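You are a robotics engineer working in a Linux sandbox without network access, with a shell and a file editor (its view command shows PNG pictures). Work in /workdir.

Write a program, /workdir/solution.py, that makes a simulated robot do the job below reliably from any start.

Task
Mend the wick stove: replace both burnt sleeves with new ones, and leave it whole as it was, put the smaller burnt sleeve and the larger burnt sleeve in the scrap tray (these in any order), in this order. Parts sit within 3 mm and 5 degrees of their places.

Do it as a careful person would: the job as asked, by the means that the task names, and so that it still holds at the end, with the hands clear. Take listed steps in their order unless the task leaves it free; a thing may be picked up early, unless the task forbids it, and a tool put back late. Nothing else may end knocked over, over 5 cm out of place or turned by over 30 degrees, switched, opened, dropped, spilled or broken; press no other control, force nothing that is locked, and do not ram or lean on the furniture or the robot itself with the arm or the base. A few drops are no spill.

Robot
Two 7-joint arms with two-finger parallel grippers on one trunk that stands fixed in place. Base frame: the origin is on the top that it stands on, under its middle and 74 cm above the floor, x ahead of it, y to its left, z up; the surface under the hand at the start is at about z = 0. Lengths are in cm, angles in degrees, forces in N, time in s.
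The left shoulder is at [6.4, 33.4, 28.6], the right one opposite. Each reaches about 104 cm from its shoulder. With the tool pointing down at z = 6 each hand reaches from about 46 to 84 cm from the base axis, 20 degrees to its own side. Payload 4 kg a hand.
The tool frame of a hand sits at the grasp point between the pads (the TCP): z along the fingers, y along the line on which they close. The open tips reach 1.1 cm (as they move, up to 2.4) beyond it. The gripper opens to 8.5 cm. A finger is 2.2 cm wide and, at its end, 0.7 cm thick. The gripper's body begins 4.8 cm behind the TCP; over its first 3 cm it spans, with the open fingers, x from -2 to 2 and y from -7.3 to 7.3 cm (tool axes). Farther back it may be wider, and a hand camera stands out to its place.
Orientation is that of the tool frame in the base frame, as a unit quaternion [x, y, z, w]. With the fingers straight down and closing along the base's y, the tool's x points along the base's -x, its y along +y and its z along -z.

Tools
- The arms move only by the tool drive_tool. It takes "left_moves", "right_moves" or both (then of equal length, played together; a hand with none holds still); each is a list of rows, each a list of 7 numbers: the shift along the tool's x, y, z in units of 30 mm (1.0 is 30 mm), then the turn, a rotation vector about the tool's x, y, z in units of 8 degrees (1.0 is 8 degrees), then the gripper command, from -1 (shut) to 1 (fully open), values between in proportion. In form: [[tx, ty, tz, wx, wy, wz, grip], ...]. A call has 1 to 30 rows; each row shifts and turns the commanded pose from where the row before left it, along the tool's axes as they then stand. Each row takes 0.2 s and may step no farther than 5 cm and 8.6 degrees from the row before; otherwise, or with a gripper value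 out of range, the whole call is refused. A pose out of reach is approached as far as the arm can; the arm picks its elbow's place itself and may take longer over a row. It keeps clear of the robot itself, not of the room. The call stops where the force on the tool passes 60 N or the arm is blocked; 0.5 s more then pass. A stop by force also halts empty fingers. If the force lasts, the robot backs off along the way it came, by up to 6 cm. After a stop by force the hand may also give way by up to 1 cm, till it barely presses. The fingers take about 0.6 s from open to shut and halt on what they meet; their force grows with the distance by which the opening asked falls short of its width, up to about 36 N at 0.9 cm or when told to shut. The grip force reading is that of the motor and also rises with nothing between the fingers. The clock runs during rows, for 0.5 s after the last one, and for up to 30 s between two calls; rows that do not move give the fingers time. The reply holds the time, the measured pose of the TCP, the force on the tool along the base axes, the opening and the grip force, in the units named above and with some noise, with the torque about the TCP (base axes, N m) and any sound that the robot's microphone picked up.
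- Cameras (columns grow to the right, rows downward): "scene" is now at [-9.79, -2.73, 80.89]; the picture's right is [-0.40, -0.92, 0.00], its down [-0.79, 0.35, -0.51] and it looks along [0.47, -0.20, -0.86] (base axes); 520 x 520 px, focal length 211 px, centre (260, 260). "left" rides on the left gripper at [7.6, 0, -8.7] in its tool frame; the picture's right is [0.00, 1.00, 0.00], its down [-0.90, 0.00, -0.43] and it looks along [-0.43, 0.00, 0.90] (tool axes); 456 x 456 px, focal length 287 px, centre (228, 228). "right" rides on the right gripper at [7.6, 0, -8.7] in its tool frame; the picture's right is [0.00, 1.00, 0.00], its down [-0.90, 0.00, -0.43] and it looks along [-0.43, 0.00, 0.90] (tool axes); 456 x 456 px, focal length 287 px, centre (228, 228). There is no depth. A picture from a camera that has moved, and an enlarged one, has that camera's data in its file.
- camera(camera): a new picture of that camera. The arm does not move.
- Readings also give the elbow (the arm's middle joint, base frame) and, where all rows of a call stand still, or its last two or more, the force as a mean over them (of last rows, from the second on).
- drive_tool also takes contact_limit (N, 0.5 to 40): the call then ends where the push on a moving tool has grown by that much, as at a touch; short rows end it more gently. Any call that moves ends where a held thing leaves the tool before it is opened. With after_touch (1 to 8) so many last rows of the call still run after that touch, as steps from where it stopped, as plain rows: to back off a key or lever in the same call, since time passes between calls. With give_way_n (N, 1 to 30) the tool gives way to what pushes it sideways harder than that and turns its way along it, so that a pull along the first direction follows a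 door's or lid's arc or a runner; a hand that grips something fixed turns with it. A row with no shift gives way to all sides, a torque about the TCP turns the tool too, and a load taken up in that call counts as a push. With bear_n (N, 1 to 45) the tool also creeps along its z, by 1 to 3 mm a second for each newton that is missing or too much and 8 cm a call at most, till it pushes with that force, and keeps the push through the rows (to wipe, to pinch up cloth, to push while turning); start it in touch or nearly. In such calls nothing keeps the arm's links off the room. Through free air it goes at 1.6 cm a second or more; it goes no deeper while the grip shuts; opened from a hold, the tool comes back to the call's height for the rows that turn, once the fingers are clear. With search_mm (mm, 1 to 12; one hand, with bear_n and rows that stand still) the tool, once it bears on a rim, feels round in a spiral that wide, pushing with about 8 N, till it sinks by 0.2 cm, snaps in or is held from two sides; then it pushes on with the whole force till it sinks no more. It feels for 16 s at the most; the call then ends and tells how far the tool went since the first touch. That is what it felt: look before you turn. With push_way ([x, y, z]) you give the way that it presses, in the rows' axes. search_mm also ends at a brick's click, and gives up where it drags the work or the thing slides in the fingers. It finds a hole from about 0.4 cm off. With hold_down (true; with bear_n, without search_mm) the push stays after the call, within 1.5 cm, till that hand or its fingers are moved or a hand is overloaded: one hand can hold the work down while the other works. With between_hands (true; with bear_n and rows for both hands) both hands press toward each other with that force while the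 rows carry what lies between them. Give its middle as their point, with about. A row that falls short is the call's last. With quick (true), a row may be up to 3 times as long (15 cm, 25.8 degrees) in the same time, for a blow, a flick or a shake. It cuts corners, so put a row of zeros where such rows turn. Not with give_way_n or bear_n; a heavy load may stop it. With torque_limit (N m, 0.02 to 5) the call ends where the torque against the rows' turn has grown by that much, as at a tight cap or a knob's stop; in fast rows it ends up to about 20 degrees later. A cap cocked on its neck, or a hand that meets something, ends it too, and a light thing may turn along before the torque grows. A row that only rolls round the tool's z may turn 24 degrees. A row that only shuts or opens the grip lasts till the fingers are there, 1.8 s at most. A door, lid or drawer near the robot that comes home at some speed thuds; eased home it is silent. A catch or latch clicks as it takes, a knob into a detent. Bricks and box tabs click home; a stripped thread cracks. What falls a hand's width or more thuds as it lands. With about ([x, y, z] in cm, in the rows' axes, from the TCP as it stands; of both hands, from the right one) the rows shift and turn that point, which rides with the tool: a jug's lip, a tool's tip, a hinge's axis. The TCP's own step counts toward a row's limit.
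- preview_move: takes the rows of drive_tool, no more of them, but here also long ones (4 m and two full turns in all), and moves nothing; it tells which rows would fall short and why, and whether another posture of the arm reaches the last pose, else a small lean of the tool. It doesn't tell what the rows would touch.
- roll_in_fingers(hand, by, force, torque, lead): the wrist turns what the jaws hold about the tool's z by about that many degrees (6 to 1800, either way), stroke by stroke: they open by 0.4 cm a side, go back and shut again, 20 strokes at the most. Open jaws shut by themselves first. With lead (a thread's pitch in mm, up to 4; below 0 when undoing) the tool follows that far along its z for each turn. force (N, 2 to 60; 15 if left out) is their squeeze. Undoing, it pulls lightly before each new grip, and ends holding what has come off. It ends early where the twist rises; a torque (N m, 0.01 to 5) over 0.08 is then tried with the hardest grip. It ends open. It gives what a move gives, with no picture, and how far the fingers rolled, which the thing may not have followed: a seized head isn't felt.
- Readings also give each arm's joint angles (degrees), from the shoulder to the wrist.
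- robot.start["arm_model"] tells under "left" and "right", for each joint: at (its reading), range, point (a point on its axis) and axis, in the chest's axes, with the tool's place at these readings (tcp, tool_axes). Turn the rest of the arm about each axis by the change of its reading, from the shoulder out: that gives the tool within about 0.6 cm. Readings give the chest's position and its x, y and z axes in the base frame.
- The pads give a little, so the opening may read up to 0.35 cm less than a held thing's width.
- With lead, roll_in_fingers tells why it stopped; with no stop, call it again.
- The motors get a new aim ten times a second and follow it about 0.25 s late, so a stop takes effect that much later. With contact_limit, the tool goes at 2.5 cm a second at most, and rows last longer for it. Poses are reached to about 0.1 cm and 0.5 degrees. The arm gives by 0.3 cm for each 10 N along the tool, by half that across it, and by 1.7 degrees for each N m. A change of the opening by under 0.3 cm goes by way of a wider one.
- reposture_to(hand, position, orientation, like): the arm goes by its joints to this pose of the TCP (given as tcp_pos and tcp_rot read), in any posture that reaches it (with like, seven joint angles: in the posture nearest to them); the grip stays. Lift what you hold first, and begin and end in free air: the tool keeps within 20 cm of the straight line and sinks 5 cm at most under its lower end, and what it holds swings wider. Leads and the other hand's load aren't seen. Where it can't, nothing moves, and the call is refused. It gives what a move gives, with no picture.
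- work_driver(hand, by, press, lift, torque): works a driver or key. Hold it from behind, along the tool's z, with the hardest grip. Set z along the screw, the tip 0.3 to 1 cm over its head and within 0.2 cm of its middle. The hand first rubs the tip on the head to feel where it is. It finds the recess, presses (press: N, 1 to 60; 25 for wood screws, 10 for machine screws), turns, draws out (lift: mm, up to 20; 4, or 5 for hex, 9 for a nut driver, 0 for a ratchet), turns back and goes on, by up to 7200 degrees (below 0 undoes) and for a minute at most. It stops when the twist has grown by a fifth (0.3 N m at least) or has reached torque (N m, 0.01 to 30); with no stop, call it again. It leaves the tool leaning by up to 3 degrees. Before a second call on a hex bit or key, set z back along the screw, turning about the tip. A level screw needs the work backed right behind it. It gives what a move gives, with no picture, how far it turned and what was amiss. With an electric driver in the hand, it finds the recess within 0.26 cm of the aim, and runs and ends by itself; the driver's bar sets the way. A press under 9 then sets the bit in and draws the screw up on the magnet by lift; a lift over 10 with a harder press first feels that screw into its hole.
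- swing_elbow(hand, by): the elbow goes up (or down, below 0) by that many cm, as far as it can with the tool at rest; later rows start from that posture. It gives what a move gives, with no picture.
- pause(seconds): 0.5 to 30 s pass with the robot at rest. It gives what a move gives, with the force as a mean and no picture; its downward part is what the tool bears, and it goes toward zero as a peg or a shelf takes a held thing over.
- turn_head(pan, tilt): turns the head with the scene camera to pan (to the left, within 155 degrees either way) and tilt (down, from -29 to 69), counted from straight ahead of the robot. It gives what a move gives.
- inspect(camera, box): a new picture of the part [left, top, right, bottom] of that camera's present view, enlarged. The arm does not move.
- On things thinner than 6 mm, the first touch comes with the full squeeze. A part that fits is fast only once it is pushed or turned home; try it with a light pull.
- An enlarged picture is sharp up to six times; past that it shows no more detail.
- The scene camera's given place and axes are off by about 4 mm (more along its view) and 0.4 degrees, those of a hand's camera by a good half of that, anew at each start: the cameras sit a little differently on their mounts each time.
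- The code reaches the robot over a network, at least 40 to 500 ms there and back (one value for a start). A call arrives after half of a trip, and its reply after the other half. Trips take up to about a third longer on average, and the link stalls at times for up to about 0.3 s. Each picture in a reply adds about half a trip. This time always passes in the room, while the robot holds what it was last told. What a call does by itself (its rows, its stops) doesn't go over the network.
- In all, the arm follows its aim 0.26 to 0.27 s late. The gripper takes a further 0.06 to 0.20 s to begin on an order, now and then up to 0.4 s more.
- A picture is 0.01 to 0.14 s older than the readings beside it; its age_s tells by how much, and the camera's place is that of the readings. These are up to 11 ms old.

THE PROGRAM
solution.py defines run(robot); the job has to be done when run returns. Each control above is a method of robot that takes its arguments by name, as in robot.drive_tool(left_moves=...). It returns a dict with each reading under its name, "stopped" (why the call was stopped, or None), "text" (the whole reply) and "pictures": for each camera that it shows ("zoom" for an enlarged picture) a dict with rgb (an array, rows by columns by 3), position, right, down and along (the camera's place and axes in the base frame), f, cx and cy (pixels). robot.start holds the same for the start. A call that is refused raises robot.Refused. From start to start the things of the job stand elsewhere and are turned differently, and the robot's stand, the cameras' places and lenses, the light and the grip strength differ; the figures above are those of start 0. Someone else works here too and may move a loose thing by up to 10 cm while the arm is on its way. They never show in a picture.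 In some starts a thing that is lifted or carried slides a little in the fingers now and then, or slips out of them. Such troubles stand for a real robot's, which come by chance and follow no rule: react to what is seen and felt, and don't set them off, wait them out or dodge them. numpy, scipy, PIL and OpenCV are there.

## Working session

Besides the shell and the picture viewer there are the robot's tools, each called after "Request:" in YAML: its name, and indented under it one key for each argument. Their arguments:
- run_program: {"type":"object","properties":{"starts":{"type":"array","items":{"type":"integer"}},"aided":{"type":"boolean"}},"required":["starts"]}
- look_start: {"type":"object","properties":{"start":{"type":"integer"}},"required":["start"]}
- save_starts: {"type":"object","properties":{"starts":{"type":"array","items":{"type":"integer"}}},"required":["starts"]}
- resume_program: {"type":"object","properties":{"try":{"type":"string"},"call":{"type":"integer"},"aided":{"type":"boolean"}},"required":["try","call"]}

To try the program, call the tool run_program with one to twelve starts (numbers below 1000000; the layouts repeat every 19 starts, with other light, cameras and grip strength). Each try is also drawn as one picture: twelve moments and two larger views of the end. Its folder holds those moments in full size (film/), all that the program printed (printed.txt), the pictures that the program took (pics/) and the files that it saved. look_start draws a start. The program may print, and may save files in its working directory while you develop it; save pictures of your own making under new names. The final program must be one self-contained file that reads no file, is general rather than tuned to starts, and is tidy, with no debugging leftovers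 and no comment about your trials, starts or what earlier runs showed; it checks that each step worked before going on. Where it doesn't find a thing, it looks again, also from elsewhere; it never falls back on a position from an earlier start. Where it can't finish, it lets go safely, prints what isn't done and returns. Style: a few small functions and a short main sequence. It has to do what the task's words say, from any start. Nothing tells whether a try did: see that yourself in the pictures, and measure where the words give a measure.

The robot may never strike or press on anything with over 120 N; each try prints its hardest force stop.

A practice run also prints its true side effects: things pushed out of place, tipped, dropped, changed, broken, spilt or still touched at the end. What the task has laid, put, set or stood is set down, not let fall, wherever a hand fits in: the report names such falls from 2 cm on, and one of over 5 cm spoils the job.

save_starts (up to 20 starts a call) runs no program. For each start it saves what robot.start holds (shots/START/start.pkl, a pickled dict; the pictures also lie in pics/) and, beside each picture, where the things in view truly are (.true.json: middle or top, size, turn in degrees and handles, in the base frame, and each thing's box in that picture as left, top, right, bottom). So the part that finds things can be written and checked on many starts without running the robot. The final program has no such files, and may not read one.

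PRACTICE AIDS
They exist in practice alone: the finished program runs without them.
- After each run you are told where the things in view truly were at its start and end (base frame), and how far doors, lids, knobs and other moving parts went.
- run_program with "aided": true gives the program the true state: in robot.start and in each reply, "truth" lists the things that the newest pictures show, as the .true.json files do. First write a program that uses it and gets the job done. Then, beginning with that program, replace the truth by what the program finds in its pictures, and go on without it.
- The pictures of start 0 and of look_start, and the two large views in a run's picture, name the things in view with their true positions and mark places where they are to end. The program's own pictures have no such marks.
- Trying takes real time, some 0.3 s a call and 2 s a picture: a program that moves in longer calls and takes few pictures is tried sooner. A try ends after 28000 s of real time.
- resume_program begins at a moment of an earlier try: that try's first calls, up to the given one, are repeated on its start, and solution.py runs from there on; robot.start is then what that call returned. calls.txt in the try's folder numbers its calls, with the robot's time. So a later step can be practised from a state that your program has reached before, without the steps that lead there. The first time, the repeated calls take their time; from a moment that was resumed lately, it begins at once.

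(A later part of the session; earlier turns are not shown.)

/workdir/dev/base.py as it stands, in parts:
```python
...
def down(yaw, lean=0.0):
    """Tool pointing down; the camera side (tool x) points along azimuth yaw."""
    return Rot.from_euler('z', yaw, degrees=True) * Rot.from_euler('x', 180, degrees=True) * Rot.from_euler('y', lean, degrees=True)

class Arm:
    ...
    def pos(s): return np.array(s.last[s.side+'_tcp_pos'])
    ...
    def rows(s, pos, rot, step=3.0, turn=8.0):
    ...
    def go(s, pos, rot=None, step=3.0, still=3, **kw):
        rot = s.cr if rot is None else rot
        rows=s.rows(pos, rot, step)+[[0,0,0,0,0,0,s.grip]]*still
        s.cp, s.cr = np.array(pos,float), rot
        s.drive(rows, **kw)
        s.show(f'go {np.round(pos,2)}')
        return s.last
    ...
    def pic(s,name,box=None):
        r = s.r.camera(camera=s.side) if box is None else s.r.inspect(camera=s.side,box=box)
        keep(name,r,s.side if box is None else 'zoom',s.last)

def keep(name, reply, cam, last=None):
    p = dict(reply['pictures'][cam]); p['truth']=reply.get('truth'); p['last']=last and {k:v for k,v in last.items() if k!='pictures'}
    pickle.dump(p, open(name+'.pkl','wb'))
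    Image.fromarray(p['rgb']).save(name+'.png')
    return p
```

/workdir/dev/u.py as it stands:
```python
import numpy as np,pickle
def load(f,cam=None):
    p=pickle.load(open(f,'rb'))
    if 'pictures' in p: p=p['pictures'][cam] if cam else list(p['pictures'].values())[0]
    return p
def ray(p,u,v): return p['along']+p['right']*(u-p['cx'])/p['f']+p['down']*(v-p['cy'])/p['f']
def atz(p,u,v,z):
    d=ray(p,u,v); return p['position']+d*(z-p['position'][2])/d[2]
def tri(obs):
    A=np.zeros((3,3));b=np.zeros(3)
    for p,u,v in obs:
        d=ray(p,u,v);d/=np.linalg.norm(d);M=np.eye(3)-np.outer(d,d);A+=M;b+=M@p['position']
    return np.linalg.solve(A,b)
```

View /tmp/a.png

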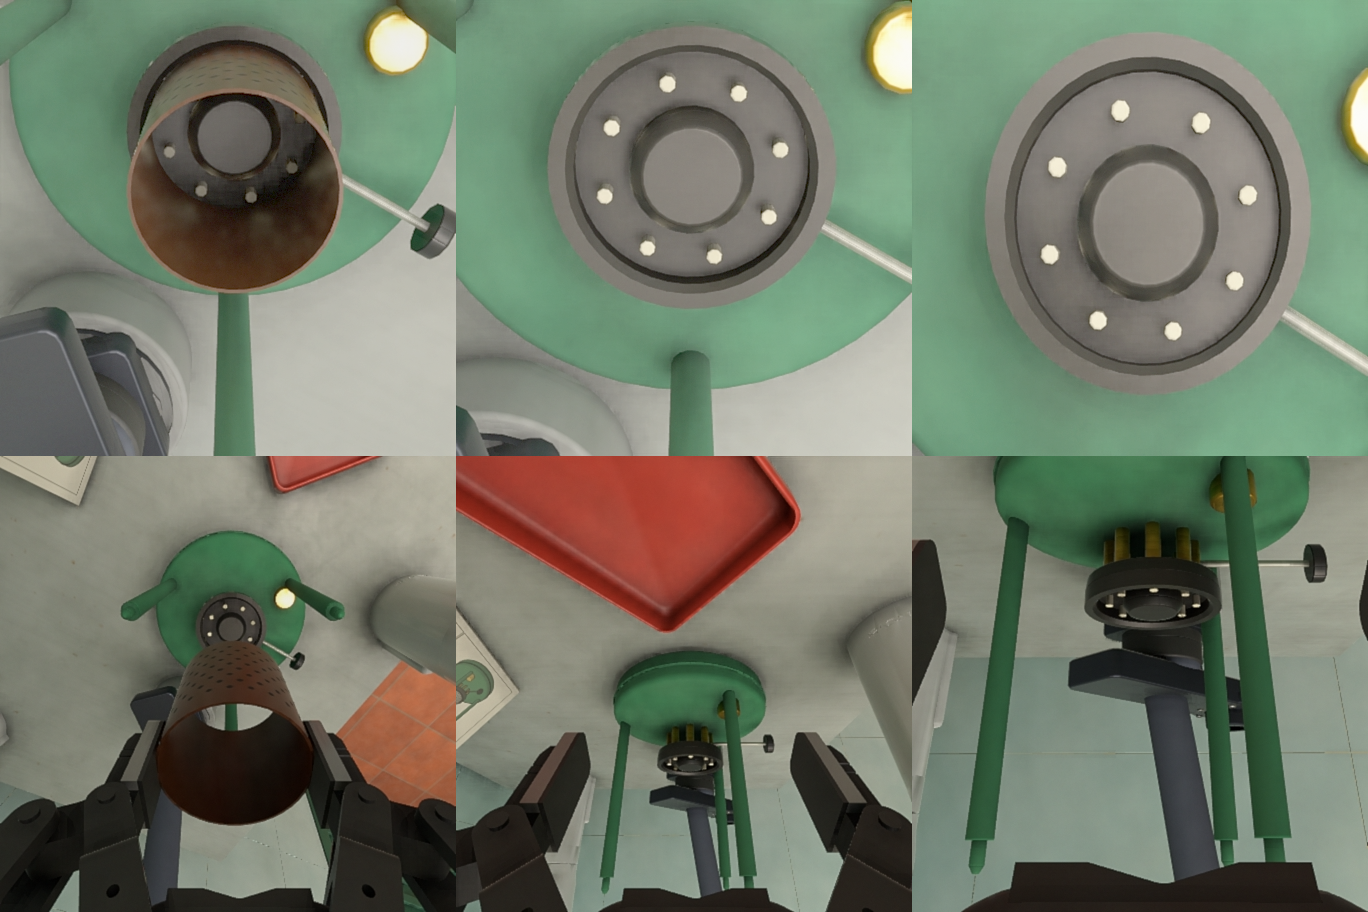

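```bash
cd /workdir; cat > dev/meas.py <<'E'
import sys; sys.path.insert(0,'dev')
from u import *
import cv2
from scipy.spatial.transform import Rotation as Rot
from scipy.optimize import least_squares
from scipy.ndimage import map_coordinates
D='runs/004_start0/'
def cam(p,m):
    A=np.array([p['right'],p['down'],p['along']]).T
    return p['position']+A@m[:3], A@Rot.from_rotvec(m[3:6],degrees=True).as_matrix()
def proj(p,m,X):
    o,A=cam(p,m); q=(X-o)@A
    return q[...,:2]/q[...,2:]*p['f']+[p['cx']-.5,p['cy']-.5]
def circ(c,r,n=60,a0=0,a1=360):
    a=np.radians(np.linspace(a0,a1,n,endpoint=False)); e=np.c_[np.cos(a),np.sin(a),0*a]
    return np.array(c)+r*e, np.c_[-e[:,1],e[:,0],0*a]
def line(a,b,n=10):
    a=np.array(a);b=np.array(b);return np.linspace(a,b,n),np.tile((b-a)/np.linalg.norm(b-a),(n,1))
def match(p,m,X,T,w):
    im=cv2.GaussianBlur(np.sqrt(p['rgb'].astype('f4')),(0,0),1)
    u=proj(p,m,X); t=proj(p,m,X+.01*T)-u; t/=np.linalg.norm(t,axis=1)[:,None]; n=np.c_[t[:,1],-t[:,0]]
    s=np.arange(-w,w+.01,.25); q=(u[:,None]+s[:,None]*n[:,None]).astype('f4')
    gx=cv2.Sobel(im,-1,1,0)/8;gy=cv2.Sobel(im,-1,0,1)/8
    g=np.linalg.norm(cv2.remap(gx,q[...,0],q[...,1],cv2.INTER_CUBIC)*n[:,None,:1]+cv2.remap(gy,q[...,0],q[...,1],cv2.INTER_CUBIC)*n[:,None,1:],axis=2)
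    pk=(g>=np.roll(g,1,1))&(g>=np.roll(g,-1,1)); pk[:,[0,-1]]=0
    k=np.argmax(pk*np.sqrt(g)*np.exp(-(s/w)**2),1); st=(pk*g)[np.arange(len(k)),k]
    return u+s[k,None]*n,n,st/(st+.15)
def fit(model,x0,names,ws=(10,6,4,3,3),prior=None):
    P={n:load(D+n+'.pkl') for n in names}; keys=list(x0); x=np.array([x0[k] for k in keys],float)
    def build(x,n):
        m,cs=model(dict(zip(keys,x)),n); return m,np.vstack([c[0] for c in cs]),np.vstack([c[1] for c in cs])
    for w in ws:
        M={n:match(P[n],*build(x,n),w) for n in names}
        def res(y):
            o=[]
            for n in names:
                m,X,T=build(y,n); e,nn,wt=M[n]; o.append(((proj(P[n],m,X)-e)*nn).sum(1)*wt)
            return np.concatenate(o+[(y-x)*.3])
        r=least_squares(res,x,loss='cauchy',f_scale=.6); x=r.x
    print({k:round(float(v),3) for k,v in zip(keys,x)},np.median(abs(r.fun)))
    ims=[]
    for n in names:
        im=cv2.resize((255*(P[n]['rgb']/255)**.7).astype('u1'),None,fx=1.5,fy=1.5); m,X,T=build(x,n)
        for u in proj(P[n],m,X): cv2.circle(im,tuple(((u+.5)*1.5*16-8).astype(int)),12,(255,0,255),-1,cv2.LINE_AA,4)
        ims.append(im)
    return dict(zip(keys,x)),ims
def e(a): return np.array([np.cos(np.radians(a)),np.sin(np.radians(a)),0])
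Z=np.array([0,0,1.])
def sup(x,n):
    c=np.array([x['x'],x['y'],19.6]); cs=[circ(c+Z*x['zr'],x['ro'],90),circ(c+Z*x['zr'],x['ri'],90)]
    for k in range(3):
        a=x['yaw']+120*k; ce=c+x['re']*e(a+60)+Z*x['ze']
        cs+=[circ(ce,x['eo'],20,a+60-120,a+60+120),circ(ce,x['ei'],20)]
        for s in (1,-1): cs.append(line(c+2.3*e(a)+s*x['bw']*e(a+90)+2*Z,c+6.3*e(a)+s*x['bw']*e(a+90)+2*Z))
    cs.append(circ([x['sx'],x['sy'],x['sz']],2.9)); cs.append(circ([x['sx'],x['sy'],18.9],x['kr'],20))
    return np.array([x['m%d'%i] for i in range(6)]),cs
x,ims=fit(sup,dict(x=12.02,y=-10.6,yaw=-15,zr=1,ro=6.6,ri=5.8,re=7.7,ze=.8,eo=1.1,ei=.55,bw=.4,sx=12.02,sy=-10.6,sz=17.1,kr=.65,**{'m%d'%i:0 for i in range(6)}),['v345z','v105z','v225z','v105h','v345'])
m=np.array([x['m%d'%i] for i in range(6)])
def seat(x,n):
    c=np.array([x['x'],x['y'],0]); return m,[circ(c+Z*x['z'],x['ro']),circ(c+Z*x['z'],x['ri']),circ(c+Z*x['z2'],x['r2']),circ(c+Z*x['zb'],x['rb']),circ(c+Z*x['zb2'],x['rb2'])]+[circ(c+Z*x['zw']+x['rw']*e(45*k),x['w'],10) for k in range(8)]
_,i2=fit(seat,dict(x=12.02,y=-10.62,z=9.4,ro=3.7,ri=3.3,z2=9,r2=3.1,zb=9.4,rb=1.3,zb2=8.9,rb2=1.65,zw=9.2,rw=2.45,w=.2),['seatz','seat2z'])
def sl(x,n):
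    return m,[circ([x['x'],x['y'],16.9],x['a']),circ([x['x'],x['y'],16.9],x['b'])] if n=='slz' else [circ([x['X'],x['Y'],15.3],x['A']),circ([x['X'],x['Y'],15.3],x['B'])]
_,i3=fit(sl,dict(x=12.02,y=-10.6,X=12.02,Y=-10.6,a=2,b=1.85,A=3,B=2.85),['slz','sl2z'],ws=(4,3,2))
cv2.imwrite('/tmp/a.png',np.vstack([np.hstack([ims[0],i2[0]]),np.hstack([i3[0],ims[2]])])[...,::-1])
E
python3 dev/meas.py
```

```text
{'x': 11.996, 'y': -10.616, 'yaw': -15.564, 'zr': 0.73, 'ro': 6.862, 'ri': 5.962, 're': 7.76, 'ze': 0.763, 'eo': 1.035, 'ei': 0.478, 'bw': 0.315, 'sx': 11.999, 'sy': -10.611, 'sz': 17.129, 'kr': 0.541, 'm0': -0.198, 'm1': -0.143, 'm2': 0.293, 'm3': -0.152, 'm4': -0.294, 'm5': 0.603} 0.2252173969584035
{'x': 11.931, 'y': -10.676, 'z': 9.047, 'ro': 3.708, 'ri': 3.258, 'z2': 8.626, 'r2': 3.025, 'zb': 9.206, 'rb': 1.251, 'zb2': 8.728, 'rb2': 1.627, 'zw': 8.843, 'rw': 2.357, 'w': 0.192} 0.4712566175503997
{'x': 11.993, 'y': -10.618, 'X': 11.999, 'Y': -10.617, 'a': 1.991, 'b': 1.87, 'A': 2.978, 'B': 2.863} 0.04893843408252902
```

View /tmp/a.png

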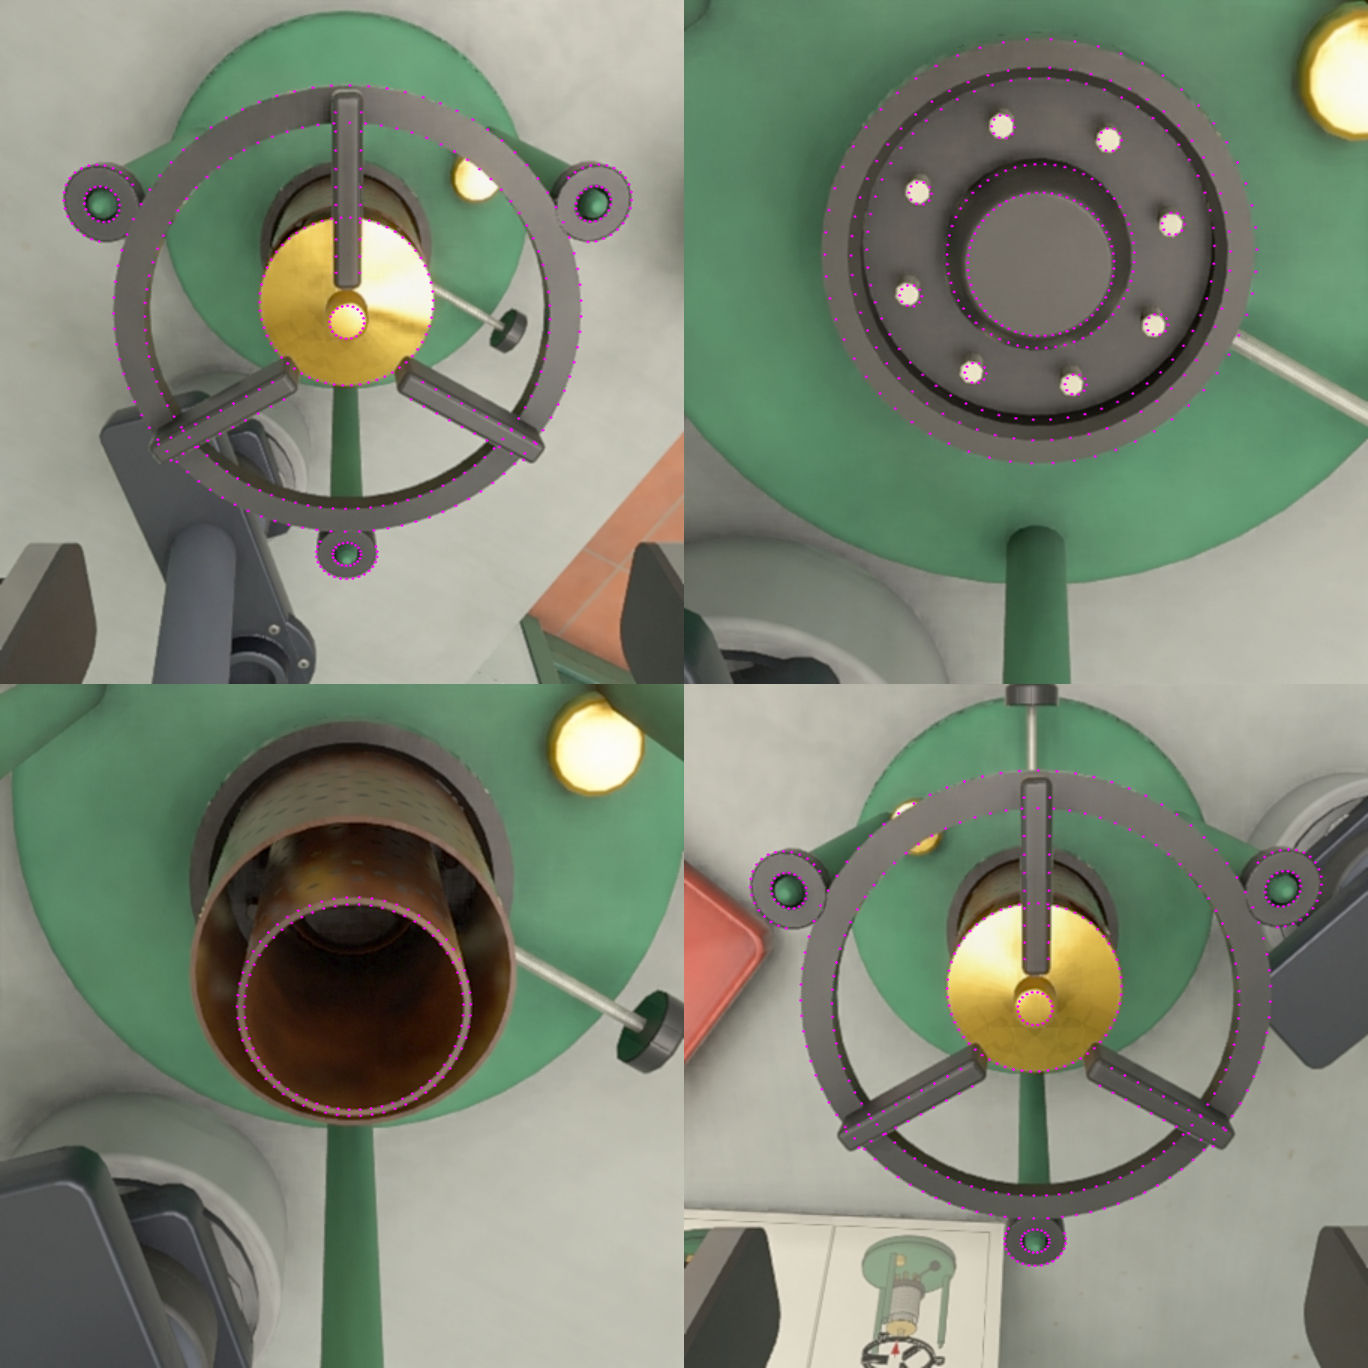

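```bash
cd /workdir; cat > dev/e3.py <<'E'
def run(robot):
    T={t['name']:t for t in robot.start['truth']}
    C=np.array(T['flame spreader']['centre'][:2])
    side,other=('left','right') if C[1]>0 else ('right','left')
    W,I=Arm(robot,side),Arm(robot,other)
    sh=lambda h:np.array(robot.start['arm_model'][h]['point'][0][:2])
    d=I.pos[:2]-sh(other); I.go([*(sh(other)+d/np.linalg.norm(d)*36),52],still=0)
    print(I.last[other+'_elbow'])
    for i,(x,y) in enumerate([(0,0),(260,0),(0,260),(260,260)]):
        keep(f'tile{i}',robot.inspect(camera='scene',box=[x,y,x+260,y+260]),'zoom',I.last)
    d=W.pos[:2]-sh(side); az=np.degrees(np.arctan2(d[1],d[0])); p=[*W.pos[:2],46]
    sg=-1 if W.last[side+'_joint angles'][6]<0 else 1
    for i,r in enumerate([120,0,-120]):
        W.go(p,down(az+sg*r),still=1); W.pic(f'h{i}')
    d=C-sh(side); az2=np.degrees(np.arctan2(d[1],d[0]))
    W.go([*(C+p[:2])/2,42],down((az+az2)/2),still=0)
    W.go([*C,34],down(az2)); W.pic('st')
    r=robot.preview_move(**{side+'_moves':W.rows([*(sh(side)+[18,10]),6.5],down(az2),step=100,turn=100)})
    print({k:v for k,v in r.items() if k!='truth'})
    r=robot.preview_move(**{side+'_moves':W.rows([*C,30],down(az2),step=100,turn=100)})
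    print({k:v for k,v in r.items() if k!='truth'})
E
cat dev/base.py dev/e3.py > solution.py
```

```text
(no output)
```

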